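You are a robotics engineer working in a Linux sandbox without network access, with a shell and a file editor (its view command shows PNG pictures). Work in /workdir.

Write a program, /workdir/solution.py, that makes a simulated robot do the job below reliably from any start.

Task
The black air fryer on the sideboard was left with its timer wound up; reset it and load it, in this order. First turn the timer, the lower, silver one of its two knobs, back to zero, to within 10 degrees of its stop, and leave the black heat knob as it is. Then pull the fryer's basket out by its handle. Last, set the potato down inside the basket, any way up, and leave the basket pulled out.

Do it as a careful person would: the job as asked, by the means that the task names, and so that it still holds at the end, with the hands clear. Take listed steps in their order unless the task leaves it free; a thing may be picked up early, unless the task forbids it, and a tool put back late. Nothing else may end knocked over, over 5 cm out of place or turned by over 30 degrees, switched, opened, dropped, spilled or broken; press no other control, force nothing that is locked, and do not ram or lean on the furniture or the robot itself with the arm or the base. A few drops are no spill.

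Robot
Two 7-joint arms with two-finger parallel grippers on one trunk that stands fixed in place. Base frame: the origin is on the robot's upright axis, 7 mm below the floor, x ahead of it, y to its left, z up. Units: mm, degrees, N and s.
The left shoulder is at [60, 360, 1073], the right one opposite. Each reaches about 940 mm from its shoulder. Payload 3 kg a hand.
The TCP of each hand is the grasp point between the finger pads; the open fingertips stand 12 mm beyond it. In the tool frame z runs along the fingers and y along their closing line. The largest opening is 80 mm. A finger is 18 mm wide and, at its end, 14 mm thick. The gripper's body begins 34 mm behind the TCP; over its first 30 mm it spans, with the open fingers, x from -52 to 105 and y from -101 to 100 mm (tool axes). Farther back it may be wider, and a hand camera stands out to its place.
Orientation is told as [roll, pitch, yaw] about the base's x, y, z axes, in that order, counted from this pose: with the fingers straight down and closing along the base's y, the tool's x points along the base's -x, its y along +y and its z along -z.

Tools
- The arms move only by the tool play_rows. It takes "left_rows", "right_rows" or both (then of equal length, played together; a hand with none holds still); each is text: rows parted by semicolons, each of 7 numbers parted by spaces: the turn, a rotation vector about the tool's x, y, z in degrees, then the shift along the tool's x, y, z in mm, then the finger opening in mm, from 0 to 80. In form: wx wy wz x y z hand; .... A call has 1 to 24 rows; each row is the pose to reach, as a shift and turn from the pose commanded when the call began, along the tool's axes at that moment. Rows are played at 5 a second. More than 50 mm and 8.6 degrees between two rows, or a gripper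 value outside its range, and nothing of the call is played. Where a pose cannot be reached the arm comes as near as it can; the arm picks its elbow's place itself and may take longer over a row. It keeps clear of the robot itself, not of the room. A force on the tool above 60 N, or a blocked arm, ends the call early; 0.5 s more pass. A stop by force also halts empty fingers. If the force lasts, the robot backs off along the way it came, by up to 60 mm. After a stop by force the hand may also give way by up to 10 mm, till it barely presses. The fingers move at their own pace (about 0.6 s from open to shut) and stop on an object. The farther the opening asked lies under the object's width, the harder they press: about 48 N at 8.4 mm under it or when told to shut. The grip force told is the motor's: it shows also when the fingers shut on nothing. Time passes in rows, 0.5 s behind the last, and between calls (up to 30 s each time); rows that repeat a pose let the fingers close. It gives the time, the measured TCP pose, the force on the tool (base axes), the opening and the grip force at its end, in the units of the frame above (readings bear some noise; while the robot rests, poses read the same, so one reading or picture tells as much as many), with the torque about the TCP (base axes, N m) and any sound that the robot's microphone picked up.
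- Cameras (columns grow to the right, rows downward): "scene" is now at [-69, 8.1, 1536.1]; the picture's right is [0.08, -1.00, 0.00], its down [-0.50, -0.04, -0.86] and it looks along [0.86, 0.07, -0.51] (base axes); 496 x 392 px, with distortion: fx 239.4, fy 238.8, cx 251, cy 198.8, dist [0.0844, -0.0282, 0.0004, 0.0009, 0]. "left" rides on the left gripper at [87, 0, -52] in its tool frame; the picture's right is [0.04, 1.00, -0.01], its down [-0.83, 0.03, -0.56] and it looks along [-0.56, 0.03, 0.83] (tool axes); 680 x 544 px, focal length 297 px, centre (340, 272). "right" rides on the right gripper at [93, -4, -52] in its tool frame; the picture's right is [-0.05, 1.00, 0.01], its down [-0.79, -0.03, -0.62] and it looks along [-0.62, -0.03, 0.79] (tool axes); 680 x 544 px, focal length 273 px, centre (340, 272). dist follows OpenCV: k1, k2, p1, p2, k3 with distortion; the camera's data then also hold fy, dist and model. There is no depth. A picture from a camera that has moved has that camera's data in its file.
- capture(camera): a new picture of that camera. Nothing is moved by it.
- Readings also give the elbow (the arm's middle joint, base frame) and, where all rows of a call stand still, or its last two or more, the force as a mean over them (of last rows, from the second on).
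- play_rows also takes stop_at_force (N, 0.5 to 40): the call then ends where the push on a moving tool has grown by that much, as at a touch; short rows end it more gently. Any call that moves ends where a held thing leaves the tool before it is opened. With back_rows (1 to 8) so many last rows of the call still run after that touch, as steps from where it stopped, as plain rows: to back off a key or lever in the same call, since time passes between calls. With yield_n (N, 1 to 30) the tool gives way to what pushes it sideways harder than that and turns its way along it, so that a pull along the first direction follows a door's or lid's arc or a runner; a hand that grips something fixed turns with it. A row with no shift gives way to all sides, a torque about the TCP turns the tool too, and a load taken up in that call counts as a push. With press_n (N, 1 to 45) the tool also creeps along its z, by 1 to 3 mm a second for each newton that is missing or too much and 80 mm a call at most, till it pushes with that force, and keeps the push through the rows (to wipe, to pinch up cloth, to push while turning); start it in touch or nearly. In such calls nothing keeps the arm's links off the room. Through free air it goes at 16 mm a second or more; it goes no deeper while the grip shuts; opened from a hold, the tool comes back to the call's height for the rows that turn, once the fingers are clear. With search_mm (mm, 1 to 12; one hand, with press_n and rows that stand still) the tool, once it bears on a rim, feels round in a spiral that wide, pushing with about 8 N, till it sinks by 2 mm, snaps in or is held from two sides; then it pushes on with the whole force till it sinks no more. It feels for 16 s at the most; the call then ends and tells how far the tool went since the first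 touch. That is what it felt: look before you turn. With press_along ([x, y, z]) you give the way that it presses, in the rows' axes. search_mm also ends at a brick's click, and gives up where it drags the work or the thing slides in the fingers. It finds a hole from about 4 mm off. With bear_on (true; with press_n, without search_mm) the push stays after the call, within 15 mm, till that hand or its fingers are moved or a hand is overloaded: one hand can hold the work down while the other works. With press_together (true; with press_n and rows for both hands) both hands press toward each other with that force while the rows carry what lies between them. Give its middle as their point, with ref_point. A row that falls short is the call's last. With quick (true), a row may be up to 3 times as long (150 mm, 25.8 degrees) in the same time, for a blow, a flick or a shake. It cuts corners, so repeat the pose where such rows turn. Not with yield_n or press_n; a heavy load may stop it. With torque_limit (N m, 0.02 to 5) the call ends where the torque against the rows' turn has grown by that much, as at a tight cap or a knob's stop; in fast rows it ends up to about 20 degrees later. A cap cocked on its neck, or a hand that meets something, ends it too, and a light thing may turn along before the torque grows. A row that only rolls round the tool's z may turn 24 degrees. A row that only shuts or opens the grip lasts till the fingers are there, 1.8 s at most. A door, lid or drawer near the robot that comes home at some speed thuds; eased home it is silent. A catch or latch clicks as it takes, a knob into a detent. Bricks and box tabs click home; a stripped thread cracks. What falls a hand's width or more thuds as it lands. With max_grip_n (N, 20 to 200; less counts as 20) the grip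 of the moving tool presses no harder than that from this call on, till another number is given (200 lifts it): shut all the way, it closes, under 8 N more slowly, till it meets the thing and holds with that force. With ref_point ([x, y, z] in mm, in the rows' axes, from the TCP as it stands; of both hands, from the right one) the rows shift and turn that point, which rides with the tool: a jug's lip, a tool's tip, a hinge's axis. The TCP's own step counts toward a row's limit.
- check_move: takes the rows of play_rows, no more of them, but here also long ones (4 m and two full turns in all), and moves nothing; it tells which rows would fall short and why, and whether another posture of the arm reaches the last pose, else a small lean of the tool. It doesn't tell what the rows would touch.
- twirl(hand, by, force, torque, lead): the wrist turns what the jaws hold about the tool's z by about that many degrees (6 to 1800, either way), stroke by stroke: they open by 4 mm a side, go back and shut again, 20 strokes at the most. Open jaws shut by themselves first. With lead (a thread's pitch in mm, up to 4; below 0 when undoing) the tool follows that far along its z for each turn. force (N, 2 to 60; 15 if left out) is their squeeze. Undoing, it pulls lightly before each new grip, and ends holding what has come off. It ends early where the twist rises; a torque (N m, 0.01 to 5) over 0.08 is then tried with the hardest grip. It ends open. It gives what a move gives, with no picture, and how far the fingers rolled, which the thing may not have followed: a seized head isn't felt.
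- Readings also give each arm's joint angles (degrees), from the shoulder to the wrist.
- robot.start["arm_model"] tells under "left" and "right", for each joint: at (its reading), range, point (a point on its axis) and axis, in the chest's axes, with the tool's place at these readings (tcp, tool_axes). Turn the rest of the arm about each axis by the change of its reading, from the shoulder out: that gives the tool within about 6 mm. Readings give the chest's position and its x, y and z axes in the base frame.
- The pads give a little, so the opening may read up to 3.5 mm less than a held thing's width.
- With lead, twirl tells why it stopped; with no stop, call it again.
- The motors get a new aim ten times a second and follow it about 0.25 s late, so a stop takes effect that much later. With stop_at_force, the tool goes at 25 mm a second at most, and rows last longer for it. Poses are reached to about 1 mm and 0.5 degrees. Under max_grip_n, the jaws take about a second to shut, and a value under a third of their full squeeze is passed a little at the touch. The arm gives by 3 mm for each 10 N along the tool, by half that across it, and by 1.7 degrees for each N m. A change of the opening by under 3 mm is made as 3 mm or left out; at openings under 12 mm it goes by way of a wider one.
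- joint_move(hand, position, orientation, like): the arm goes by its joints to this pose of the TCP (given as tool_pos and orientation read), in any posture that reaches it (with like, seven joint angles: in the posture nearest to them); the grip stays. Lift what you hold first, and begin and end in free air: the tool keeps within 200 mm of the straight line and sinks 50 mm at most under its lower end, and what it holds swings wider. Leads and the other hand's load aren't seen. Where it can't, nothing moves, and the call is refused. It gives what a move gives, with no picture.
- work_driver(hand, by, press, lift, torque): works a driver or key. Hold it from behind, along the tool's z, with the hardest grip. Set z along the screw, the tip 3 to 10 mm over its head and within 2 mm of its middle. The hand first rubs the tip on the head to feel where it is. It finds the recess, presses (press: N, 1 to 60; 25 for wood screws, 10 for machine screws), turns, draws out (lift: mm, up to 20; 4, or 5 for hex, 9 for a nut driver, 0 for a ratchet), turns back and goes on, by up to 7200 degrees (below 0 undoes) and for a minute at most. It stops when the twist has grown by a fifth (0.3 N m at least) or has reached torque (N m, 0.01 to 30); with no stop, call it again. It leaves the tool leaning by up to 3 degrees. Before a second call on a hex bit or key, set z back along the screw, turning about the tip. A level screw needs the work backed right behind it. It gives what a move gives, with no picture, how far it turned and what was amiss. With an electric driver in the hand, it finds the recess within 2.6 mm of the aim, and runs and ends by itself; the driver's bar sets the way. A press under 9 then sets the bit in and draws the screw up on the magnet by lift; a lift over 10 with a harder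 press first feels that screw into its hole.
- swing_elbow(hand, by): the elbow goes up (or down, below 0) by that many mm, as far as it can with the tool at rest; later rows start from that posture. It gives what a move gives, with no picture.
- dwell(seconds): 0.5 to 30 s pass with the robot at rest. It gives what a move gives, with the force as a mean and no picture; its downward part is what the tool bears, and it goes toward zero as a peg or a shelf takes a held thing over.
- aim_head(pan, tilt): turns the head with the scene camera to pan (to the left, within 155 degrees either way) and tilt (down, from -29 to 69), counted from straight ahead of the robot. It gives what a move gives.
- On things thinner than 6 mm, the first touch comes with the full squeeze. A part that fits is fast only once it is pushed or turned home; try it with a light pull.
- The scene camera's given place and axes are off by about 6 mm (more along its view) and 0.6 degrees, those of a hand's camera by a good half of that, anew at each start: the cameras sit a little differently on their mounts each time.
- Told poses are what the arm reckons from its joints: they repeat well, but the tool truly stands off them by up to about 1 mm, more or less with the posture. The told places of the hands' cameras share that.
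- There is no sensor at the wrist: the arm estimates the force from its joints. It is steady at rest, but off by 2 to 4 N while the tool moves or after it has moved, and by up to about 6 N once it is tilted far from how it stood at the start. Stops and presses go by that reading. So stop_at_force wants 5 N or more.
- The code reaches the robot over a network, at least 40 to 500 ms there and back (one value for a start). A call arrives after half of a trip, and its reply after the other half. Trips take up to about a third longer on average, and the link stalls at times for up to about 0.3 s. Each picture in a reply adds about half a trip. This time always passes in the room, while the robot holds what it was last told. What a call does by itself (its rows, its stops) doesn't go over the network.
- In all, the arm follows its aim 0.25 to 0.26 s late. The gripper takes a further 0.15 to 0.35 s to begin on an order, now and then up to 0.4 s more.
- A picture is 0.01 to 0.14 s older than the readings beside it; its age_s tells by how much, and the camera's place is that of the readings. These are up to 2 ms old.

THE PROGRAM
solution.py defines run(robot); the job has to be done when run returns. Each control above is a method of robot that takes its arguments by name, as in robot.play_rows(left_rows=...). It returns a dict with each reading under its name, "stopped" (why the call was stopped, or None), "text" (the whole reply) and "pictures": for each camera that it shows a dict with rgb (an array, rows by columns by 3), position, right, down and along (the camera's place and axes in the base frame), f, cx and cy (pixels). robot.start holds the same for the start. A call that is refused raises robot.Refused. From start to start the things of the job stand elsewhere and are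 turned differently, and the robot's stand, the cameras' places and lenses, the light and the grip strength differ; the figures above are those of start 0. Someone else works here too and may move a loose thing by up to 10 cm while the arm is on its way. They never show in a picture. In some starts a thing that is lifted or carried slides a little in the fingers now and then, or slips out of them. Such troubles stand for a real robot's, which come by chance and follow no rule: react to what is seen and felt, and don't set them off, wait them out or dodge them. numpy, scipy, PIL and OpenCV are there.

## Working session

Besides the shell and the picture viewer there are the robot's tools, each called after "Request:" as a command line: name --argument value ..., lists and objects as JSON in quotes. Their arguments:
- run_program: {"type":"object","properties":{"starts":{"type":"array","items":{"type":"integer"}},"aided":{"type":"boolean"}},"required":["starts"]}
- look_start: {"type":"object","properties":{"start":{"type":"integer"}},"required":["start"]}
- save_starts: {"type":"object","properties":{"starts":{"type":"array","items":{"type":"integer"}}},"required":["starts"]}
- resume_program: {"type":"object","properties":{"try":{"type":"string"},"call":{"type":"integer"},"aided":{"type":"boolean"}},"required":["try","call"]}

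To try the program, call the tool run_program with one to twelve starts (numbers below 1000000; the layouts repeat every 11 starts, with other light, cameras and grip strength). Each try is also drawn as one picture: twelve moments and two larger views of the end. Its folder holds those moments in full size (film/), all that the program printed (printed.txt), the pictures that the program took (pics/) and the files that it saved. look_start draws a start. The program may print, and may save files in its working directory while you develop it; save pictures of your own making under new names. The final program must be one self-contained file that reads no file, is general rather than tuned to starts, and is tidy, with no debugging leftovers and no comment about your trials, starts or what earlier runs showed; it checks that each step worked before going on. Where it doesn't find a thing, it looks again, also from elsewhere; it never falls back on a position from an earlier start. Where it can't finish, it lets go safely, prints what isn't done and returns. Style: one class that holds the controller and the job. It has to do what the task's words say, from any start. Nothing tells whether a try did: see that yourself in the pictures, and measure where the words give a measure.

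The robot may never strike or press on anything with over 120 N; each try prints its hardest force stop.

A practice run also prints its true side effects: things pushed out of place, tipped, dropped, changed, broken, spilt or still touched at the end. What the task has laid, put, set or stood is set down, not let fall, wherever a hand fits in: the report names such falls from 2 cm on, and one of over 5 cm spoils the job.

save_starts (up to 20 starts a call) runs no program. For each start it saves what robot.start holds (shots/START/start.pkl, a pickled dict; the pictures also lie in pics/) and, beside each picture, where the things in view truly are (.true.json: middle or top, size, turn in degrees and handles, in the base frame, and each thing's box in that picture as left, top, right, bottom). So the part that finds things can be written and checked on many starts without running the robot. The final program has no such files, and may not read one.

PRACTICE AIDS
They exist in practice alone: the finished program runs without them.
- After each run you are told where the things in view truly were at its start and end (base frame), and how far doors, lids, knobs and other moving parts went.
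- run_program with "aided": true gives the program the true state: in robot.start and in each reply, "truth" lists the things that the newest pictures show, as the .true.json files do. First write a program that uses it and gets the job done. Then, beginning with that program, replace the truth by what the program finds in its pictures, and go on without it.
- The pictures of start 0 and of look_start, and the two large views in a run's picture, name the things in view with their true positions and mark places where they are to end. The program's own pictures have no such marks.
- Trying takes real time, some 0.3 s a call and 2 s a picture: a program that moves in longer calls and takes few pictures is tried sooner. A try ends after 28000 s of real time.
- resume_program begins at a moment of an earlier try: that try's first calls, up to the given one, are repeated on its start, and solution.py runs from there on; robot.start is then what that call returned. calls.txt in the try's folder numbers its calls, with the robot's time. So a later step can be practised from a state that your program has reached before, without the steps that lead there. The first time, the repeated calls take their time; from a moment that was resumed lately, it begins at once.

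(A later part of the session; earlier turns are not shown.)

Request:
run_program --starts '[11,12,13,14,15,16,17,18,19,20,21,1]' --aided true

```text
start 11: the program ran to its end; ended at 38 s after 25 calls; force stops 0; side effects: none; picture: runs/008_start11/film.png
truly, at the start (base frame, mm): air fryer timer middle [866.0, -90.0, 1082.0], turned to 118.9 degrees (shut 0.0, open 270.0); air fryer basket middle [936.0, -102.0, 956.0], slid to 0.0 (shut 0.0, open 200.0); potato middle [822.0, 184.0, 885.0], turned -41.0 degrees; air fryer heat dial middle [869.0, -91.0, 1142.0], turned to 150.0 degrees (shut 0.0, open 180.0); toucan magnet middle [510.0, -439.0, 1512.0], turned -95.0 degrees; flower magnet middle [511.0, -434.0, 1589.0], turned -95.0 degrees; blue plate magnet middle [503.0, -516.0, 1525.0], turned -95.0 degrees; freezer door middle [529.0, -614.0, 1427.0], turned to 0.0 degrees (shut 0.0, open 100.0); leaf magnet middle [504.0, -503.0, 1588.0], turned -95.0 degrees
truly, at the end (base frame, mm): air fryer timer middle [866.0, -90.0, 1082.0], turned to 113.4 degrees (shut 0.0, open 270.0); air fryer basket middle [936.0, -102.0, 956.0], slid to 0.0 (shut 0.0, open 200.0); potato middle [822.0, 184.0, 885.0], turned -41.0 degrees; lace runner middle [820.0, 288.0, 845.0], its own corners [[823.0, 999.0, 867.0], [707.0, -213.0, 624.0], [836.0, -225.0, 624.0], [952.0, 987.0, 867.0]], 92% lying open; coffee maker switch middle [931.0, 62.0, 881.0], slid to -0.0 (shut 0.0, open 4.0); strawberry magnet middle [509.0, -453.0, 1443.0], turned -95.0 degrees; coffee carafe middle [988.0, 106.0, 956.0], turned -95.0 degrees; filter basket middle [995.0, 106.0, 1082.0], turned -95.0 degrees; sunflower magnet middle [503.0, -516.0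, 1460.0], turned -95.0 degrees; toucan magnet middle [510.0, -439.0, 1512.0], turned -95.0 degrees; blue plate magnet middle [503.0, -516.0, 1525.0], turned -95.0 degrees; air fryer heat dial middle [869.0, -91.0, 1142.0], turned to 150.0 degrees (shut 0.0, open 180.0); flower magnet middle [511.0, -434.0, 1589.0], turned -95.0 degrees; soda bottle middle [1084.0, 258.0, 1016.0], turned -97.0 degrees; coffee maker middle [1043.0, 101.0, 949.0], turned -95.0 degrees; leaf magnet middle [504.0, -503.0, 1588.0], turned -95.0 degrees
truly, parts that move: air fryer timer turns from 0 (shut) to 270 (open) degrees: 118.9 at the start, 113.4 to 118.9 on the way, 113.4 at the end; air fryer basket slides from 0 (shut) to 200 (open) mm: 0 at the start, 0 to 0 on the way, 0 at the end; air fryer heat dial turns from 0 (shut) to 180 (open) degrees: 150 at the start, 150 to 150 on the way, 150 at the end; freezer door turns from 0 (shut) to 100 (open) degrees: 0 at the start, 0 to 0 on the way, 0 at the end; coffee maker switch slides from 0 (shut) to 4 (open) mm: -0 at the start, -0 to -0 on the way, -0 at the end; cutlery drawer slides from 0 (shut) to 340 (open) mm: 0 at the start, 0 to 0 on the way, 0 at the end; microwave power dial turns from 0 (shut) to 180 (open) degrees: 180 at the start, 180 to 180 on the way, 180 at the end; microwave timer turns from 0 (shut) to 240 (open) degrees: 0 at the start, 0 to 0 on the way, 0 at the end
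 [-220.1   29.7   19.7] [  29.   15.   12.  116. -130.   56.  -38.]  [] [ -87.2  263.5 -197. ]
 [-129.8  -49.8    9.9] [  31.   41.   20.   82. -118.   68.   18.]  [] [ -87.2  263.5 -197. ]
 [-129.9    0.3   70.2] [ 19.  27.  19.  88. -89.  32. -86.]  [] [ -87.2  263.5 -197. ]
 [-130.8   19.6   10.4] [  25.   28.    9.   94. -143.   33. -110.]  [] [ -87.2  263.5 -197. ]
 [-59.3   0.2  -0.5] [  21.   44.   17.   75. -141.   40.  -74.]  [] [ -87.2  263.5 -197. ]
 [-6.3 -0.2  0.9] [  22.   57.   17.   53. -137.   32.  -83.]  [] [ -87.2  263.5 -197. ]
 [-100.1    0.3   -1. ] [  16.   37.   24.   88. -143.   46.  -43.]  [] [ -87.2  263.5 -197. ]
 [-109.8   -0.2 -118.1] [  18.   46.   22.   90. -151.   55.  -35.]  [] [ -87.2  263.5 -197. ]
 [-199.7   49.7   41. ] [  11.   14.   24.  110. -131.   35.  -44.]  [] [ -87.2  263.5 -197. ]
 [-190.4  199.7   40. ] [16. 24.  4. 77. -2. 78. 11.]  [] [ -87.2  263.5 -197. ]
 [-165.6  233.8   19.7] [  25.   19.   -9.   93.   -8.   53. -143.]  [] [ -87.2  263.5 -197. ]
 [-167.2  264.2  -64.5] [  16.   20.   -2.  109.   -3.   26. -173.]  [] [ -87.2  263.5 -197. ]

start 12: the program ran to its end; ended at 34 s after 23 calls; force stops 0; side effects: none; picture: runs/008_start12/film.png
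truly, at the start (base frame, mm): air fryer timer middle [627.0, 427.0, 1068.0], turned to 118.9 degrees (shut 0.0, open 270.0); air fryer basket middle [685.0, 470.0, 942.0], slid to 0.0 (shut 0.0, open 200.0); potato middle [295.0, 674.0, 871.0], turned 128.0 degrees; air fryer heat dial middle [630.0, 429.0, 1128.0], turned to 150.0 degrees (shut 0.0, open 180.0); filter basket middle [575.0, 656.0, 1068.0], turned -49.0 degrees; soda bottle cap middle [496.0, 781.0, 1160.0], turned -92.0 degrees; coffee carafe middle [569.0, 651.0, 945.0], turned -49.0 degrees; air fryer middle [752.0, 521.0, 1025.0], turned -53.0 degrees; coffee maker tank middle [663.0, 733.0, 1068.0], turned -49.0 degrees; soda bottle middle [496.0, 781.0, 1009.0], turned -92.0 degrees; coffee maker switch middle [562.0, 578.0, 867.0], slid to -0.0 (shut 0.0, open 4.0); coffee maker middle [611.0, 687.0, 935.0], turned -49.0 degrees
truly, at the end (base frame, mm): air fryer timer middle [627.0, 427.0, 1068.0], turned to 114.0 degrees (shut 0.0, open 270.0); air fryer basket middle [685.0, 470.0, 942.0], slid to 0.0 (shut 0.0, open 200.0); potato middle [295.0, 674.0, 871.0], turned 128.0 degrees; microwave timer middle [182.0, 784.0, 1003.0], turned to 0.0 degrees (shut 0.0, open 240.0); lace runner middle [322.0, 654.0, 831.0], its own corners [[-192.0, 1146.0, 853.0], [607.0, 227.0, 610.0], [705.0, 313.0, 610.0], [-94.0, 1231.0, 853.0]], 92% lying open; soda bottle cap middle [496.0, 781.0, 1160.0], turned -92.0 degrees; soda bottle middle [496.0, 781.0, 1009.0], turned -92.0 degrees; filter basket middle [575.0, 656.0, 1068.0], turned -49.0 degrees; coffee carafe middle [569.0, 651.0, 945.0], turned -49.0 degrees; coffee maker switch middle [562.0, 578.0, 867.0], slid to -0.0 (shut 0.0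, open 4.0); air fryer heat dial middle [630.0, 429.0, 1128.0], turned to 150.0 degrees (shut 0.0, open 180.0); coffee maker tank middle [663.0, 733.0, 1068.0], turned -49.0 degrees; microwave middle [215.0, 1078.0, 1025.0], turned -49.0 degrees; coffee maker middle [611.0, 687.0, 935.0], turned -49.0 degrees
truly, parts that move: air fryer timer turns from 0 (shut) to 270 (open) degrees: 118.9 at the start, 114 to 118.9 on the way, 114 at the end; air fryer basket slides from 0 (shut) to 200 (open) mm: 0 at the start, 0 to 0 on the way, 0 at the end; air fryer heat dial turns from 0 (shut) to 180 (open) degrees: 150 at the start, 150 to 150 on the way, 150 at the end; coffee maker switch slides from 0 (shut) to 4 (open) mm: -0 at the start, -0 to -0 on the way, -0 at the end; cutlery drawer slides from 0 (shut) to 340 (open) mm: 0 at the start, 0 to 0 on the way, 0 at the end; microwave timer turns from 0 (shut) to 240 (open) degrees: 0 at the start, 0 to 0 on the way, 0 at the end
 [-220.    29.4   19.6] [ 26. -29.  12. 167. -93.  80. -40.]  [] [-117.4  396.8 -197. ]
 [-129.8  -49.1   10.8] [ 20.  -1.  10. 141. -92.  88.  36.]  [] [-117.4  396.8 -197. ]
 [-130.6   -0.6   69.7] [ 18. -29.  -4. 151. -85.  50. -68.]  [] [-117.4  396.8 -197. ]
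 [-129.6   20.9   10. ] [  10.  -25.    2.  162. -123.   56. -110.]  [] [-117.4  396.8 -197. ]
 [-59.8  -0.6   0. ] [  11.   -9.   -1.  151. -127.   65.  -60.]  [] [-117.4  396.8 -197. ]
 [-6.6  0.6 -0.1] [   8.   -3.   -4.  144. -132.   62.  -58.]  [] [-117.4  396.8 -197. ]
 [-99.7  -0.2   0.1] [  14.  -13.    1.  156. -121.   68.  -31.]  [] [-117.4  396.8 -197. ]
 [-110.3   -0.6 -118.3] [  16.    8.    3.  155. -123.   81.  -15.]  [] [-117.4  396.8 -197. ]
 [-200.    50.7   40. ] [  21.  -45.    1.  171. -100.   58.  -54.]  [] [-117.4  396.8 -197. ]
 [-190.7  200.1   40.4] [ -6. -46. -12. 152.  -9.  73.  24.]  [] [-117.4  396.8 -197. ]
 [-195.9  367.1   20. ] [ -30.  -61.  -19.  167.  -27.   58. -149.]  [] [-117.4  396.8 -197. ]

start 13: the program ran to its end; ended at 39 s after 25 calls; force stops 0; side effects: none; picture: runs/008_start13/film.png
truly, at the start (base frame, mm): air fryer timer middle [789.0, -129.0, 1068.0], turned to 118.9 degrees (shut 0.0, open 270.0); air fryer basket middle [860.0, -139.0, 943.0], slid to 0.0 (shut 0.0, open 200.0); potato middle [724.0, -29.0, 872.0], turned -173.0 degrees; microwave power dial middle [726.0, 438.0, 1111.0], turned to 180.0 degrees (shut 0.0, open 180.0); microwave timer middle [726.0, 438.0, 1003.0], turned to 0.0 degrees (shut 0.0, open 240.0); air fryer heat dial middle [793.0, -129.0, 1128.0], turned to 150.0 degrees (shut 0.0, open 180.0); filter basket middle [914.0, 70.0, 1068.0], turned -94.0 degrees; memo magnet middle [434.0, -658.0, 1358.0], turned -94.0 degrees; freezer door middle [466.0, -662.0, 1413.0], turned to 0.0 degrees (shut 0.0, open 100.0); soda bottle cap middle [1020.0, 230.0, 1140.0], turned -86.0 degrees; lace runner middle [734.0, 247.0, 832.0], its own corners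 [[718.0, 958.0, 854.0], [634.0, -256.0, 610.0], [763.0, -265.0, 610.0], [848.0, 949.0, 854.0]], 92% lying open
truly, at the end (base frame, mm): air fryer timer middle [789.0, -129.0, 1068.0], turned to 113.2 degrees (shut 0.0, open 270.0); air fryer basket middle [860.0, -139.0, 943.0], slid to 0.0 (shut 0.0, open 200.0); potato middle [724.0, -29.0, 872.0], turned -173.0 degrees; air fryer heat dial middle [793.0, -129.0, 1128.0], turned to 150.0 degrees (shut 0.0, open 180.0); coffee maker switch middle [850.0, 24.0, 867.0], slid to -0.0 (shut 0.0, open 4.0); coffee carafe middle [906.0, 70.0, 939.0], turned -94.0 degrees; filter basket middle [914.0, 70.0, 1068.0], turned -94.0 degrees; lace runner middle [734.0, 247.0, 832.0], its own corners [[718.0, 958.0, 854.0], [634.0, -256.0, 610.0], [763.0, -265.0, 610.0], [848.0, 949.0, 854.0]], 92% lying open; memo magnet middle [434.0, -658.0, 1358.0], turned -94.0 degrees; air fryer middle [944.0, -151.0, 1026.0], turned -98.0 degrees; freezer door middle [466.0, -662.0, 1413.0], turned to 0.0 degrees (shut 0.0, open 100.0); coffee maker middle [962.0, 67.0, 936.0], turned -94.0 degrees; coffee maker tank middle [1031.0, 62.0, 1068.0], turned -94.0 degrees; cutlery drawer middle [820.0, -42.0, 647.0], slid to 0.0 (shut 0.0, open 340.0); sea view magnet middle [429.0, -727.0, 1452.0], turned -94.0 degrees
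truly, parts that move: air fryer timer turns from 0 (shut) to 270 (open) degrees: 118.9 at the start, 113.2 to 118.9 on the way, 113.2 at the end; air fryer basket slides from 0 (shut) to 200 (open) mm: 0 at the start, 0 to 0 on the way, 0 at the end; microwave power dial turns from 0 (shut) to 180 (open) degrees: 180 at the start, 180 to 180 on the way, 180 at the end; microwave timer turns from 0 (shut) to 240 (open) degrees: 0 at the start, 0 to 0 on the way, 0 at the end; air fryer heat dial turns from 0 (shut) to 180 (open) degrees: 150 at the start, 150 to 150 on the way, 150 at the end; freezer door turns from 0 (shut) to 100 (open) degrees: 0 at the start, 0 to 0 on the way, 0 at the end; coffee maker switch slides from 0 (shut) to 4 (open) mm: -0 at the start, -0 to -0 on the way, -0 at the end; cutlery drawer slides from 0 (shut) to 340 (open) mm: 0 at the start, 0 to 0 on the way, 0 at the end
 [-220.    29.8   20. ] [  31.   13.   20.  122. -122.   66.  -40.]  [] [ -78.4   89.9 -196. ]
 [-130.1  -50.     9.4] [  34.   39.   25.   88. -116.   79.   19.]  [] [ -78.4   89.9 -196. ]
 [-129.2    0.6   70.7] [ 21.  22.  24.  96. -91.  40. -78.]  [] [ -78.4   89.9 -196. ]
 [-131.    19.4   10.2] [  26.   23.   16.  106. -137.   44. -114.]  [] [ -78.4   89.9 -196. ]
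 [-59.7   0.4  -1.1] [  22.   38.   23.   89. -138.   52.  -75.]  [] [ -78.4   89.9 -196. ]
 [-6.3  0.6  0.7] [  23.   47.   22.   74. -138.   46.  -80.]  [] [ -78.4   89.9 -196. ]
 [-100.3   -1.1   -0.1] [  18.   33.   29.   99. -138.   57.  -44.]  [] [ -78.4   89.9 -196. ]
 [-109.4    0.1 -117.6] [  22.   43.   25.  100. -145.   66.  -36.]  [] [ -78.4   89.9 -196. ]
 [-200.    50.3   39.7] [  13.    9.   31.  120. -124.   44.  -45.]  [] [ -78.4   89.9 -196. ]
 [-189.9  199.9   39.8] [18. 13.  8. 96. -2. 71. 18.]  [] [ -78.4   89.9 -196. ]
 [-157.2   59.8   19.5] [  40.   23.   -2.   88.  -16.   60. -118.]  [] [ -78.4   89.9 -196. ]
 [-158.4   90.1  -64.6] [  36.   20.   -2.  109.  -20.   30. -139.]  [] [ -78.4   89.9 -196. ]

start 14: the program ran to its end; ended at 40 s after 25 calls; force stops 0; side effects: none; picture: runs/008_start14/film.png
truly, at the start (base frame, mm): air fryer timer middle [795.0, -127.0, 1079.0], turned to 118.9 degrees (shut 0.0, open 270.0); air fryer basket middle [866.0, -136.0, 953.0], slid to 0.0 (shut 0.0, open 200.0); potato middle [723.0, -83.0, 882.0], turned -141.0 degrees; freezer door middle [478.0, -663.0, 1424.0], turned to 0.0 degrees (shut 0.0, open 100.0); air fryer heat dial middle [799.0, -127.0, 1139.0], turned to 150.0 degrees (shut 0.0, open 180.0)
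truly, at the end (base frame, mm): air fryer timer middle [795.0, -127.0, 1079.0], turned to 113.1 degrees (shut 0.0, open 270.0); air fryer basket middle [866.0, -136.0, 953.0], slid to 0.0 (shut 0.0, open 200.0); potato middle [723.0, -83.0, 882.0], turned -141.0 degrees; air fryer heat dial middle [799.0, -127.0, 1139.0], turned to 150.0 degrees (shut 0.0, open 180.0); coffee maker switch middle [855.0, 27.0, 878.0], slid to -0.0 (shut 0.0, open 4.0); coffee carafe middle [910.0, 74.0, 957.0], turned -93.0 degrees; filter basket middle [918.0, 73.0, 1079.0], turned -93.0 degrees; air fryer middle [951.0, -147.0, 1036.0], turned -97.0 degrees; memo magnet middle [445.0, -659.0, 1369.0], turned -93.0 degrees; lace runner middle [736.0, 249.0, 842.0], its own corners [[713.0, 960.0, 864.0], [641.0, -256.0, 621.0], [771.0, -263.0, 621.0], [842.0, 952.0, 864.0]], 92% lying open; freezer door middle [478.0, -663.0, 1424.0], turned to 0.0 degrees (shut 0.0, open 100.0); coffee maker middle [966.0, 70.0, 946.0], turned -93.0 degrees; cutlery drawer middle [825.0, -40.0, 658.0], slid to 0.0 (shut 0.0, open 340.0); coffee maker tank middle [1035.0, 66.0, 1079.0], turned -93.0 degrees
truly, parts that move: air fryer timer turns from 0 (shut) to 270 (open) degrees: 118.9 at the start, 113.1 to 118.9 on the way, 113.1 at the end; air fryer basket slides from 0 (shut) to 200 (open) mm: 0 at the start, 0 to 0 on the way, 0 at the end; freezer door turns from 0 (shut) to 100 (open) degrees: 0 at the start, 0 to 0 on the way, 0 at the end; air fryer heat dial turns from 0 (shut) to 180 (open) degrees: 150 at the start, 150 to 150 on the way, 150 at the end; coffee maker switch slides from 0 (shut) to 4 (open) mm: -0 at the start, -0 to -0 on the way, -0 at the end; cutlery drawer slides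 from 0 (shut) to 340 (open) mm: 0 at the start, 0 to 0 on the way, 0 at the end; microwave power dial turns from 0 (shut) to 180 (open) degrees: 180 at the start, 180 to 180 on the way, 180 at the end; microwave timer turns from 0 (shut) to 240 (open) degrees: 0 at the start, 0 to 0 on the way, 0 at the end
 [-219.9   30.4   19.5] [  33.   13.   18.  120. -121.   65.  -42.]  [] [ -77.1   34.3 -197. ]
 [-130.2  -50.5   10.7] [  36.   39.   23.   86. -114.   78.   18.]  [] [ -77.1   34.3 -197. ]
 [-129.3   -0.2   70.2] [ 21.  22.  25.  95. -90.  42. -80.]  [] [ -77.1   34.3 -197. ]
 [-130.7   20.3    9.7] [  27.   22.   14.  105. -136.   43. -114.]  [] [ -77.1   34.3 -197. ]
 [-59.6   0.3   0. ] [  23.   37.   21.   88. -136.   50.  -76.]  [] [ -77.1   34.3 -197. ]
 [-6.4  0.2 -0.2] [  24.   47.   20.   72. -136.   45.  -81.]  [] [ -77.1   34.3 -197. ]
 [-100.3   -0.6    0.2] [  20.   32.   27.   98. -137.   56.  -45.]  [] [ -77.1   34.3 -197. ]
 [-109.4    0.4 -118.1] [  22.   43.   25.   99. -144.   64.  -37.]  [] [ -77.1   34.3 -197. ]
 [-200.6   49.9   40.3] [  15.    9.   29.  119. -122.   44.  -47.]  [] [ -77.1   34.3 -197. ]
 [-189.9  200.    39.7] [18. 13.  8. 94. -2. 73. 18.]  [] [ -77.1   34.3 -197. ]
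 [-155.7    4.7   19.2] [  42.   30.    0.   75.  -17.   67. -115.]  [] [ -77.1   34.3 -197. ]
 [-156.6   34.3  -64.3] [  36.   25.    3.   99.  -24.   36. -133.]  [] [ -77.1   34.3 -197. ]

start 15: the program ran to its end; ended at 35 s after 25 calls; force stops 0; side effects: none; picture: runs/008_start15/film.png
truly, at the start (base frame, mm): air fryer timer middle [810.0, -124.0, 1072.0], turned to 119.0 degrees (shut 0.0, open 270.0); air fryer basket middle [882.0, -127.0, 947.0], slid to 0.0 (shut 0.0, open 200.0); potato middle [703.0, 72.0, 877.0], turned -169.0 degrees; microwave power dial middle [681.0, 444.0, 1115.0], turned to 180.0 degrees (shut 0.0, open 180.0); air fryer heat dial middle [814.0, -124.0, 1132.0], turned to 150.0 degrees (shut 0.0, open 180.0)
truly, at the end (base frame, mm): air fryer timer middle [810.0, -124.0, 1072.0], turned to 113.9 degrees (shut 0.0, open 270.0); air fryer basket middle [882.0, -127.0, 947.0], slid to 0.0 (shut 0.0, open 200.0); potato middle [703.0, 72.0, 877.0], turned -169.0 degrees; lace runner middle [713.0, 257.0, 836.0], its own corners [[604.0, 959.0, 858.0], [680.0, -256.0, 615.0], [810.0, -247.0, 615.0], [733.0, 968.0, 858.0]], 92% lying open; coffee carafe middle [907.0, 104.0, 951.0], turned -86.0 degrees; air fryer heat dial middle [814.0, -124.0, 1132.0], turned to 150.0 degrees (shut 0.0, open 180.0); filter basket middle [915.0, 104.0, 1073.0], turned -86.0 degrees; strawberry magnet middle [522.0, -523.0, 1434.0], turned -86.0 degrees; microwave timer middle [681.0, 444.0, 1007.0], turned to 0.0 degrees (shut 0.0, open 240.0); coffee maker middle [963.0, 107.0, 940.0], turned -86.0 degrees; soda bottle middle [959.0, 287.0, 1024.0], turned -127.0 degrees; air fryer middle [966.0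, -130.0, 1030.0], turned -92.0 degrees; coffee maker tank middle [1032.0, 112.0, 1073.0], turned -86.0 degrees; cutlery drawer middle [837.0, -19.0, 651.0], slid to 0.0 (shut 0.0, open 340.0); soda bottle cap middle [959.0, 287.0, 1185.0], turned -127.0 degrees; freezer door middle [567.0, -680.0, 1418.0], turned to 0.0 degrees (shut 0.0, open 100.0)
truly, parts that move: air fryer timer turns from 0 (shut) to 270 (open) degrees: 119 at the start, 113.9 to 119 on the way, 113.9 at the end; air fryer basket slides from 0 (shut) to 200 (open) mm: 0 at the start, 0 to 0 on the way, 0 at the end; microwave power dial turns from 0 (shut) to 180 (open) degrees: 180 at the start, 180 to 180 on the way, 180 at the end; air fryer heat dial turns from 0 (shut) to 180 (open) degrees: 150 at the start, 150 to 150 on the way, 150 at the end; freezer door turns from 0 (shut) to 100 (open) degrees: 0 at the start, 0 to 0 on the way, 0 at the end; coffee maker switch slides from 0 (shut) to 4 (open) mm: -0 at the start, -0 to -0 on the way, -0 at the end; cutlery drawer slides from 0 (shut) to 340 (open) mm: 0 at the start, 0 to 0 on the way, 0 at the end; microwave timer turns from 0 (shut) to 240 (open) degrees: 0 at the start, 0 to 0 on the way, 0 at the end
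 [-219.8   29.5   19.8] [  44.   18.    8.  114. -114.   68.  -45.]  [] [-112.8  192.7 -195. ]
 [-129.5  -48.8   10.1] [  46.   45.   10.   74. -105.   77.   15.]  [] [-112.8  192.7 -195. ]
 [-130.9   -0.1   70.8] [ 32.  25.  13.  89. -84.  45. -80.]  [] [-112.8  192.7 -195. ]
 [-130.1   19.9    9.3] [  39.   26.    3.  100. -126.   45. -117.]  [] [-112.8  192.7 -195. ]
 [-59.1  -0.7   0.8] [  34.   40.    9.   82. -126.   52.  -78.]  [] [-112.8  192.7 -195. ]
 [-6.8  0.8 -0.6] [  32.   50.    9.   67. -126.   45.  -83.]  [] [-112.8  192.7 -195. ]
 [-100.3   -0.3    0.9] [  33.   35.   12.   91. -127.   56.  -46.]  [] [-112.8  192.7 -195. ]
 [-109.3   -0.1 -119.1] [  35.   45.   12.   92. -133.   64.  -37.]  [] [-112.8  192.7 -195. ]
 [-199.8   50.7   40.5] [  30.   12.   15.  114. -115.   49.  -50.]  [] [-112.8  192.7 -195. ]
 [-189.9  199.9   40.1] [22. 13.  4. 95. -1. 71. 25.]  [] [-112.8  192.7 -195. ]
 [-191.3  163.3   19.5] [  26.   11.    7.  104.  -20.   56. -114.]  [] [-112.8  192.7 -195. ]
 [-192.9  192.3  -65.2] [  21.   10.    6.  122.  -27.   27. -132.]  [] [-112.8  192.7 -195. ]

start 16: the program ran to its end; ended at 36 s after 25 calls; force stops 0; side effects: none; picture: runs/008_start16/film.png
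truly, at the start (base frame, mm): air fryer timer middle [814.0, -2.0, 1072.0], turned to 118.9 degrees (shut 0.0, open 270.0); air fryer basket middle [885.0, 2.0, 946.0], slid to 0.0 (shut 0.0, open 200.0); potato middle [724.0, 134.0, 877.0], turned 106.0 degrees; microwave power dial middle [647.0, 543.0, 1115.0], turned to 180.0 degrees (shut 0.0, open 180.0); air fryer heat dial middle [817.0, -1.0, 1132.0], turned to 150.0 degrees (shut 0.0, open 180.0); soda bottle cap middle [900.0, 399.0, 1175.0], turned -88.0 degrees; microwave timer middle [647.0, 543.0, 1007.0], turned to 0.0 degrees (shut 0.0, open 240.0)
truly, at the end (base frame, mm): air fryer timer middle [814.0, -2.0, 1072.0], turned to 113.6 degrees (shut 0.0, open 270.0); air fryer basket middle [885.0, 2.0, 946.0], slid to 0.0 (shut 0.0, open 200.0); potato middle [724.0, 134.0, 877.0], turned 106.0 degrees; coffee maker switch middle [845.0, 160.0, 871.0], slid to -0.0 (shut 0.0, open 4.0); air fryer heat dial middle [817.0, -1.0, 1132.0], turned to 150.0 degrees (shut 0.0, open 180.0); coffee carafe middle [891.0, 216.0, 947.0], turned -83.0 degrees; filter basket middle [899.0, 217.0, 1072.0], turned -83.0 degrees; lace runner middle [689.0, 358.0, 835.0], its own corners [[542.0, 1054.0, 857.0], [684.0, -155.0, 614.0], [814.0, -140.0, 614.0], [671.0, 1069.0, 857.0]], 92% lying open; strawberry magnet middle [541.0, -432.0, 1433.0], turned -83.0 degrees; toucan magnet middle [540.0, -418.0, 1502.0], turned -83.0 degrees; sunflower magnet middle [549.0, -494.0, 1450.0], turned -83.0 degrees; air fryer middle [970.0, 6.0, 1029.0], turned -87.0 degrees; coffee maker middle [947.0, 222.0, 939.0], turned -83.0 degrees; soda bottle middle [900.0, 399.0, 1018.0], turned -88.0 degrees; coffee maker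 tank middle [1015.0, 231.0, 1072.0], turned -83.0 degrees; freezer door middle [595.0, -585.0, 1417.0], turned to 0.0 degrees (shut 0.0, open 100.0)
truly, parts that move: air fryer timer turns from 0 (shut) to 270 (open) degrees: 118.9 at the start, 113.6 to 118.9 on the way, 113.6 at the end; air fryer basket slides from 0 (shut) to 200 (open) mm: 0 at the start, 0 to 0 on the way, 0 at the end; microwave power dial turns from 0 (shut) to 180 (open) degrees: 180 at the start, 180 to 180 on the way, 180 at the end; air fryer heat dial turns from 0 (shut) to 180 (open) degrees: 150 at the start, 150 to 150 on the way, 150 at the end; microwave timer turns from 0 (shut) to 240 (open) degrees: 0 at the start, 0 to 0 on the way, 0 at the end; freezer door turns from 0 (shut) to 100 (open) degrees: 0 at the start, 0 to 0 on the way, 0 at the end; coffee maker switch slides from 0 (shut) to 4 (open) mm: -0 at the start, -0 to -0 on the way, -0 at the end; cutlery drawer slides from 0 (shut) to 340 (open) mm: 0 at the start, 0 to 0 on the way, 0 at the end
 [-220.    30.    19.9] [  33.    9.   13.  127. -116.   69.  -40.]  [] [ -83.1  140.3 -195. ]
 [-130.2  -50.8    9.1] [  34.   33.   16.   95. -109.   79.   22.]  [] [ -83.1  140.3 -195. ]
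 [-130.     0.3   71.1] [ 22.  14.  15. 104. -87.  41. -75.]  [] [ -83.1  140.3 -195. ]
 [-130.4   19.7    9.6] [  26.   16.    9.  114. -132.   47. -112.]  [] [ -83.1  140.3 -195. ]
 [-59.4   0.8  -0.3] [  23.   30.   12.   99. -132.   53.  -70.]  [] [ -83.1  140.3 -195. ]
 [-6.2 -0.2  0.1] [  22.   37.   11.   86. -133.   48.  -74.]  [] [ -83.1  140.3 -195. ]
 [-101.1    0.1    0.4] [  22.   25.   16.  107. -132.   58.  -39.]  [] [ -83.1  140.3 -195. ]
 [-109.8   -0.7 -119.1] [  24.   36.   16.  108. -137.   67.  -32.]  [] [ -83.1  140.3 -195. ]
 [-200.2   49.7   40.8] [  19.    2.   18.  126. -118.   46.  -45.]  [] [ -83.1  140.3 -195. ]
 [-189.7  200.2   39.9] [  8.   4.  10. 108.  -1.  68.  21.]  [] [ -83.1  140.3 -195. ]
 [-162.   110.5   19.5] [  28.   10.   -1.  106.  -18.   55. -116.]  [] [ -83.1  140.3 -195. ]
 [-163.3  140.2  -64.8] [  28.   10.   -6.  124.  -21.   25. -137.]  [] [ -83.1  140.3 -195. ]

start 17: the program ran to its end; ended at 37 s after 25 calls; force stops 0; side effects: none; picture: runs/008_start17/film.png
truly, at the start (base frame, mm): air fryer timer middle [833.0, -68.0, 1083.0], turned to 118.9 degrees (shut 0.0, open 270.0); air fryer basket middle [905.0, -67.0, 958.0], slid to 0.0 (shut 0.0, open 200.0); potato middle [739.0, 96.0, 888.0], turned 35.0 degrees; microwave power dial middle [686.0, 483.0, 1126.0], turned to 180.0 degrees (shut 0.0, open 180.0)
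truly, at the end (base frame, mm): air fryer timer middle [833.0, -68.0, 1083.0], turned to 113.5 degrees (shut 0.0, open 270.0); air fryer basket middle [905.0, -67.0, 958.0], slid to 0.0 (shut 0.0, open 200.0); potato middle [739.0, 96.0, 888.0], turned 35.0 degrees; coffee maker switch middle [871.0, 92.0, 882.0], slid to -0.0 (shut 0.0, open 4.0); lace runner middle [722.0, 296.0, 847.0], its own corners [[599.0, 996.0, 869.0], [699.0, -217.0, 625.0], [828.0, -207.0, 625.0], [729.0, 1007.0, 869.0]], 92% lying open; air fryer heat dial middle [837.0, -68.0, 1143.0], turned to 150.0 degrees (shut 0.0, open 180.0); coffee carafe middle [919.0, 146.0, 954.0], turned -85.0 degrees; filter basket middle [927.0, 147.0, 1083.0], turned -85.0 degrees; soda bottle middle [935.0, 314.0, 1014.0], turned -80.0 degrees; coffee maker middle [975.0, 151.0, 951.0], turned -85.0 degrees; soda bottle cap middle [935.0, 314.0, 1154.0], turned -80.0 degrees; air fryer middle [990.0, -66.0, 1041.0], turned -89.0 degrees; microwave timer middle [686.0, 483.0, 1018.0], turned to 0.0 degrees (shut 0.0, open 240.0); coffee maker tank middle [1043.0, 157.0, 1083.0], turned -85.0 degrees; cutlery drawer middle [851.0, 23.0, 662.0], slid to 0.0 (shut 0.0, open 340.0); freezer door middle [594.0, -643.0, 1429.0], turned to 0.0 degrees (shut 0.0, open 100.0)
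truly, parts that move: air fryer timer turns from 0 (shut) to 270 (open) degrees: 118.9 at the start, 113.5 to 118.9 on the way, 113.5 at the end; air fryer basket slides from 0 (shut) to 200 (open) mm: 0 at the start, 0 to 0 on the way, 0 at the end; microwave power dial turns from 0 (shut) to 180 (open) degrees: 180 at the start, 180 to 180 on the way, 180 at the end; freezer door turns from 0 (shut) to 100 (open) degrees: 0 at the start, 0 to 0 on the way, 0 at the end; air fryer heat dial turns from 0 (shut) to 180 (open) degrees: 150 at the start, 150 to 150 on the way, 150 at the end; coffee maker switch slides from 0 (shut) to 4 (open) mm: -0 at the start, -0 to -0 on the way, -0 at the end; cutlery drawer slides from 0 (shut) to 340 (open) mm: 0 at the start, 0 to 0 on the way, 0 at the end; microwave timer turns from 0 (shut) to 240 (open) degrees: 0 at the start, 0 to 0 on the way, 0 at the end
 [-219.9   29.8   19.9] [  31.   15.   18.  117. -116.   69.  -45.]  [] [ -92.4  164.9 -195. ]
 [-130.2  -49.6    9.5] [  34.   42.   21.   80. -112.   80.   15.]  [] [ -92.4  164.9 -195. ]
 [-129.6   -0.3   69.9] [ 18.  24.  26.  92. -88.  47. -81.]  [] [ -92.4  164.9 -195. ]
 [-129.6   19.7   10.4] [  24.   24.   15.  103. -130.   46. -118.]  [] [ -92.4  164.9 -195. ]
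 [-59.8   0.6  -0.3] [  21.   38.   20.   86. -132.   53.  -79.]  [] [ -92.4  164.9 -195. ]
 [-6.7 -0.4  0.3] [  21.   47.   19.   71. -131.   48.  -84.]  [] [ -92.4  164.9 -195. ]
 [-100.1    0.3    0.1] [  18.   33.   25.   95. -133.   58.  -48.]  [] [ -92.4  164.9 -195. ]
 [-110.    -0.3 -118.6] [  21.   43.   23.   96. -139.   66.  -40.]  [] [ -92.4  164.9 -195. ]
 [-199.9   50.1   40. ] [  14.   10.   28.  117. -116.   48.  -50.]  [] [ -92.4  164.9 -195. ]
 [-189.9  199.9   39.7] [17. 12.  5. 95. -1. 73. 23.]  [] [ -92.4  164.9 -195. ]
 [-170.8  135.4   19.2] [  30.   15.   -1.   98.  -17.   58. -117.]  [] [ -92.4  164.9 -195. ]
 [-172.7  164.2  -64.4] [  25.   13.   -0.  117.  -22.   29. -137.]  [] [ -92.4  164.9 -195. ]

start 18: the program ran to its end; ended at 36 s after 25 calls; force stops 0; side effects: none; picture: runs/008_start18/film.png
truly, at the start (base frame, mm): air fryer timer middle [823.0, -35.0, 1080.0], turned to 119.0 degrees (shut 0.0, open 270.0); air fryer basket middle [894.0, -33.0, 955.0], slid to 0.0 (shut 0.0, open 200.0); potato middle [705.0, 135.0, 885.0], turned -176.0 degrees; microwave power dial middle [663.0, 512.0, 1123.0], turned to 180.0 degrees (shut 0.0, open 180.0); microwave timer middle [663.0, 512.0, 1015.0], turned to 0.0 degrees (shut 0.0, open 240.0); air fryer heat dial middle [826.0, -35.0, 1140.0], turned to 150.0 degrees (shut 0.0, open 180.0); filter basket middle [911.0, 182.0, 1080.0], turned -84.0 degrees
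truly, at the end (base frame, mm): air fryer timer middle [823.0, -35.0, 1080.0], turned to 113.7 degrees (shut 0.0, open 270.0); air fryer basket middle [894.0, -33.0, 955.0], slid to 0.0 (shut 0.0, open 200.0); potato middle [705.0, 135.0, 885.0], turned -176.0 degrees; lace runner middle [703.0, 326.0, 844.0], its own corners [[565.0, 1024.0, 866.0], [691.0, -187.0, 622.0], [821.0, -174.0, 622.0], [694.0, 1037.0, 866.0]], 92% lying open; coffee maker switch middle [856.0, 126.0, 879.0], slid to -0.0 (shut 0.0, open 4.0); air fryer heat dial middle [826.0, -35.0, 1140.0], turned to 150.0 degrees (shut 0.0, open 180.0); coffee carafe middle [903.0, 181.0, 958.0], turned -84.0 degrees; filter basket middle [911.0, 182.0, 1080.0], turned -84.0 degrees; strawberry magnet middle [544.0, -461.0, 1441.0], turned -84.0 degrees; sunflower magnet middle [552.0, -524.0, 1459.0], turned -84.0 degrees; microwave timer middle [663.0, 512.0, 1015.0], turned to 0.0 degrees (shut 0.0, open 240.0); coffee maker middle [959.0, 187.0, 948.0], turned -84.0 degrees; air fryer middle [979.0, -30.0, 1038.0], turned -88.0 degrees; coffee maker tank middle [1028.0, 194.0, 1080.0], turned -84.0 degrees; freezer door middle [596.0, -616.0, 1425.0], turned to 0.0 degrees (shut 0.0, open 100.0); cutlery drawer middle [838.0, 56.0, 659.0], slid to 0.0 (shut 0.0, open 340.0)
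truly, parts that move: air fryer timer turns from 0 (shut) to 270 (open) degrees: 119 at the start, 113.7 to 119 on the way, 113.7 at the end; air fryer basket slides from 0 (shut) to 200 (open) mm: 0 at the start, 0 to 0 on the way, 0 at the end; microwave power dial turns from 0 (shut) to 180 (open) degrees: 180 at the start, 180 to 180 on the way, 180 at the end; microwave timer turns from 0 (shut) to 240 (open) degrees: 0 at the start, 0 to 0 on the way, 0 at the end; air fryer heat dial turns from 0 (shut) to 180 (open) degrees: 150 at the start, 150 to 150 on the way, 150 at the end; freezer door turns from 0 (shut) to 100 (open) degrees: 0 at the start, 0 to 0 on the way, 0 at the end; coffee maker switch slides from 0 (shut) to 4 (open) mm: -0 at the start, -0 to -0 on the way, -0 at the end; cutlery drawer slides from 0 (shut) to 340 (open) mm: 0 at the start, 0 to 0 on the way, 0 at the end
 [-220.2   29.6   19.9] [  34.   11.   14.  122. -116.   68.  -43.]  [] [-112.8  173.5 -195. ]
 [-129.6  -49.6    9.9] [  35.   37.   17.   88. -109.   79.   18.]  [] [-112.8  173.5 -195. ]
 [-130.8   -0.6   70.3] [ 22.  18.  18.  98. -86.  43. -78.]  [] [-112.8  173.5 -195. ]
 [-128.9   20.3   10.4] [  27.   19.    9.  108. -130.   46. -115.]  [] [-112.8  173.5 -195. ]
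 [-60.4   0.5  -0.4] [  25.   33.   13.   93. -131.   53.  -74.]  [] [-112.8  173.5 -195. ]
 [-6.  -0.1 -0.1] [  23.   41.   12.   79. -131.   47.  -78.]  [] [-112.8  173.5 -195. ]
 [-100.     0.5    0.5] [  21.   28.   19.  101. -131.   57.  -43.]  [] [-112.8  173.5 -195. ]
 [-110.8   -0.3 -118.1] [  25.   39.   17.  102. -137.   66.  -35.]  [] [-112.8  173.5 -195. ]
 [-199.3   49.9   39.9] [  20.    6.   19.  121. -117.   46.  -48.]  [] [-112.8  173.5 -195. ]
 [-189.9  199.7   40.3] [ 14.   8.   6. 101.  -1.  71.  22.]  [] [-112.8  173.5 -195. ]
 [-191.5  143.7   19.5] [  31.    6.   -4.  110.  -18.   55. -117.]  [] [-112.8  173.5 -195. ]
 [-193.1  173.6  -65. ] [  27.    6.   -4.  127.  -22.   26. -137.]  [] [-112.8  173.5 -195. ]

start 19: the program ran to its end; ended at 45 s after 25 calls; force stops 0; side effects: none; picture: runs/008_start19/film.png
truly, at the start (base frame, mm): air fryer timer middle [795.0, -83.0, 1079.0], turned to 118.9 degrees (shut 0.0, open 270.0); air fryer basket middle [867.0, -87.0, 954.0], slid to 0.0 (shut 0.0, open 200.0); potato middle [699.0, 80.0, 883.0], turned 80.0 degrees; air fryer heat dial middle [799.0, -83.0, 1139.0], turned to 150.0 degrees (shut 0.0, open 180.0)
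truly, at the end (base frame, mm): air fryer timer middle [795.0, -83.0, 1079.0], turned to 112.3 degrees (shut 0.0, open 270.0); air fryer basket middle [867.0, -87.0, 954.0], slid to 0.0 (shut 0.0, open 200.0); potato middle [699.0, 80.0, 883.0], turned 80.0 degrees; coffee maker switch middle [844.0, 75.0, 878.0], slid to -0.0 (shut 0.0, open 4.0); air fryer heat dial middle [799.0, -83.0, 1139.0], turned to 150.0 degrees (shut 0.0, open 180.0); lace runner middle [712.0, 289.0, 843.0], its own corners [[643.0, 997.0, 865.0], [649.0, -221.0, 621.0], [779.0, -220.0, 621.0], [773.0, 997.0, 865.0]], 92% lying open; coffee carafe middle [897.0, 125.0, 952.0], turned -90.0 degrees; filter basket middle [905.0, 125.0, 1079.0], turned -90.0 degrees; freezer door middle [512.0, -638.0, 1425.0], turned to 0.0 degrees (shut 0.0, open 100.0); coffee maker middle [953.0, 125.0, 947.0], turned -90.0 degrees; air fryer middle [951.0, -93.0, 1037.0], turned -94.0 degrees; microwave timer middle [690.0, 478.0, 1014.0], turned to 0.0 degrees (shut 0.0, open 240.0); coffee maker tank middle [1022.0, 125.0, 1079.0], turned -90.0 degrees; cutlery drawer middle [819.0, 7.0, 658.0], slid to 0.0 (shut 0.0, open 340.0); soda bottle middle [1009.0, 293.0, 1017.0], turned -117.0 degrees
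truly, parts that move: air fryer timer turns from 0 (shut) to 270 (open) degrees: 118.9 at the start, 112.3 to 118.9 on the way, 112.3 at the end; air fryer basket slides from 0 (shut) to 200 (open) mm: 0 at the start, 0 to 0 on the way, 0 at the end; air fryer heat dial turns from 0 (shut) to 180 (open) degrees: 150 at the start, 150 to 150 on the way, 150 at the end; freezer door turns from 0 (shut) to 100 (open) degrees: 0 at the start, 0 to 0 on the way, 0 at the end; coffee maker switch slides from 0 (shut) to 4 (open) mm: -0 at the start, -0 to -0 on the way, -0 at the end; cutlery drawer slides from 0 (shut) to 340 (open) mm: 0 at the start, 0 to 0 on the way, 0 at the end; microwave power dial turns from 0 (shut) to 180 (open) degrees: 180 at the start, 180 to 180 on the way, 180 at the end; microwave timer turns from 0 (shut) to 240 (open) degrees: 0 at the start, 0 to 0 on the way, 0 at the end
 [-220.1   30.1   19.8] [  27.   11.   24.  124. -119.   68.  -42.]  [] [-105.6  157.  -196. ]
 [-130.2  -49.9    9.6] [  31.   37.   27.   90. -114.   82.   18.]  [] [-105.6  157.  -196. ]
 [-128.9   -0.4   70.5] [ 17.  19.  27.  99. -89.  43. -79.]  [] [-105.6  157.  -196. ]
 [-130.4   20.4   10.2] [  23.   19.   17.  110. -134.   46. -115.]  [] [-105.6  157.  -196. ]
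 [-59.8  -0.2   0. ] [  20.   34.   23.   94. -135.   54.  -75.]  [] [-105.6  157.  -196. ]
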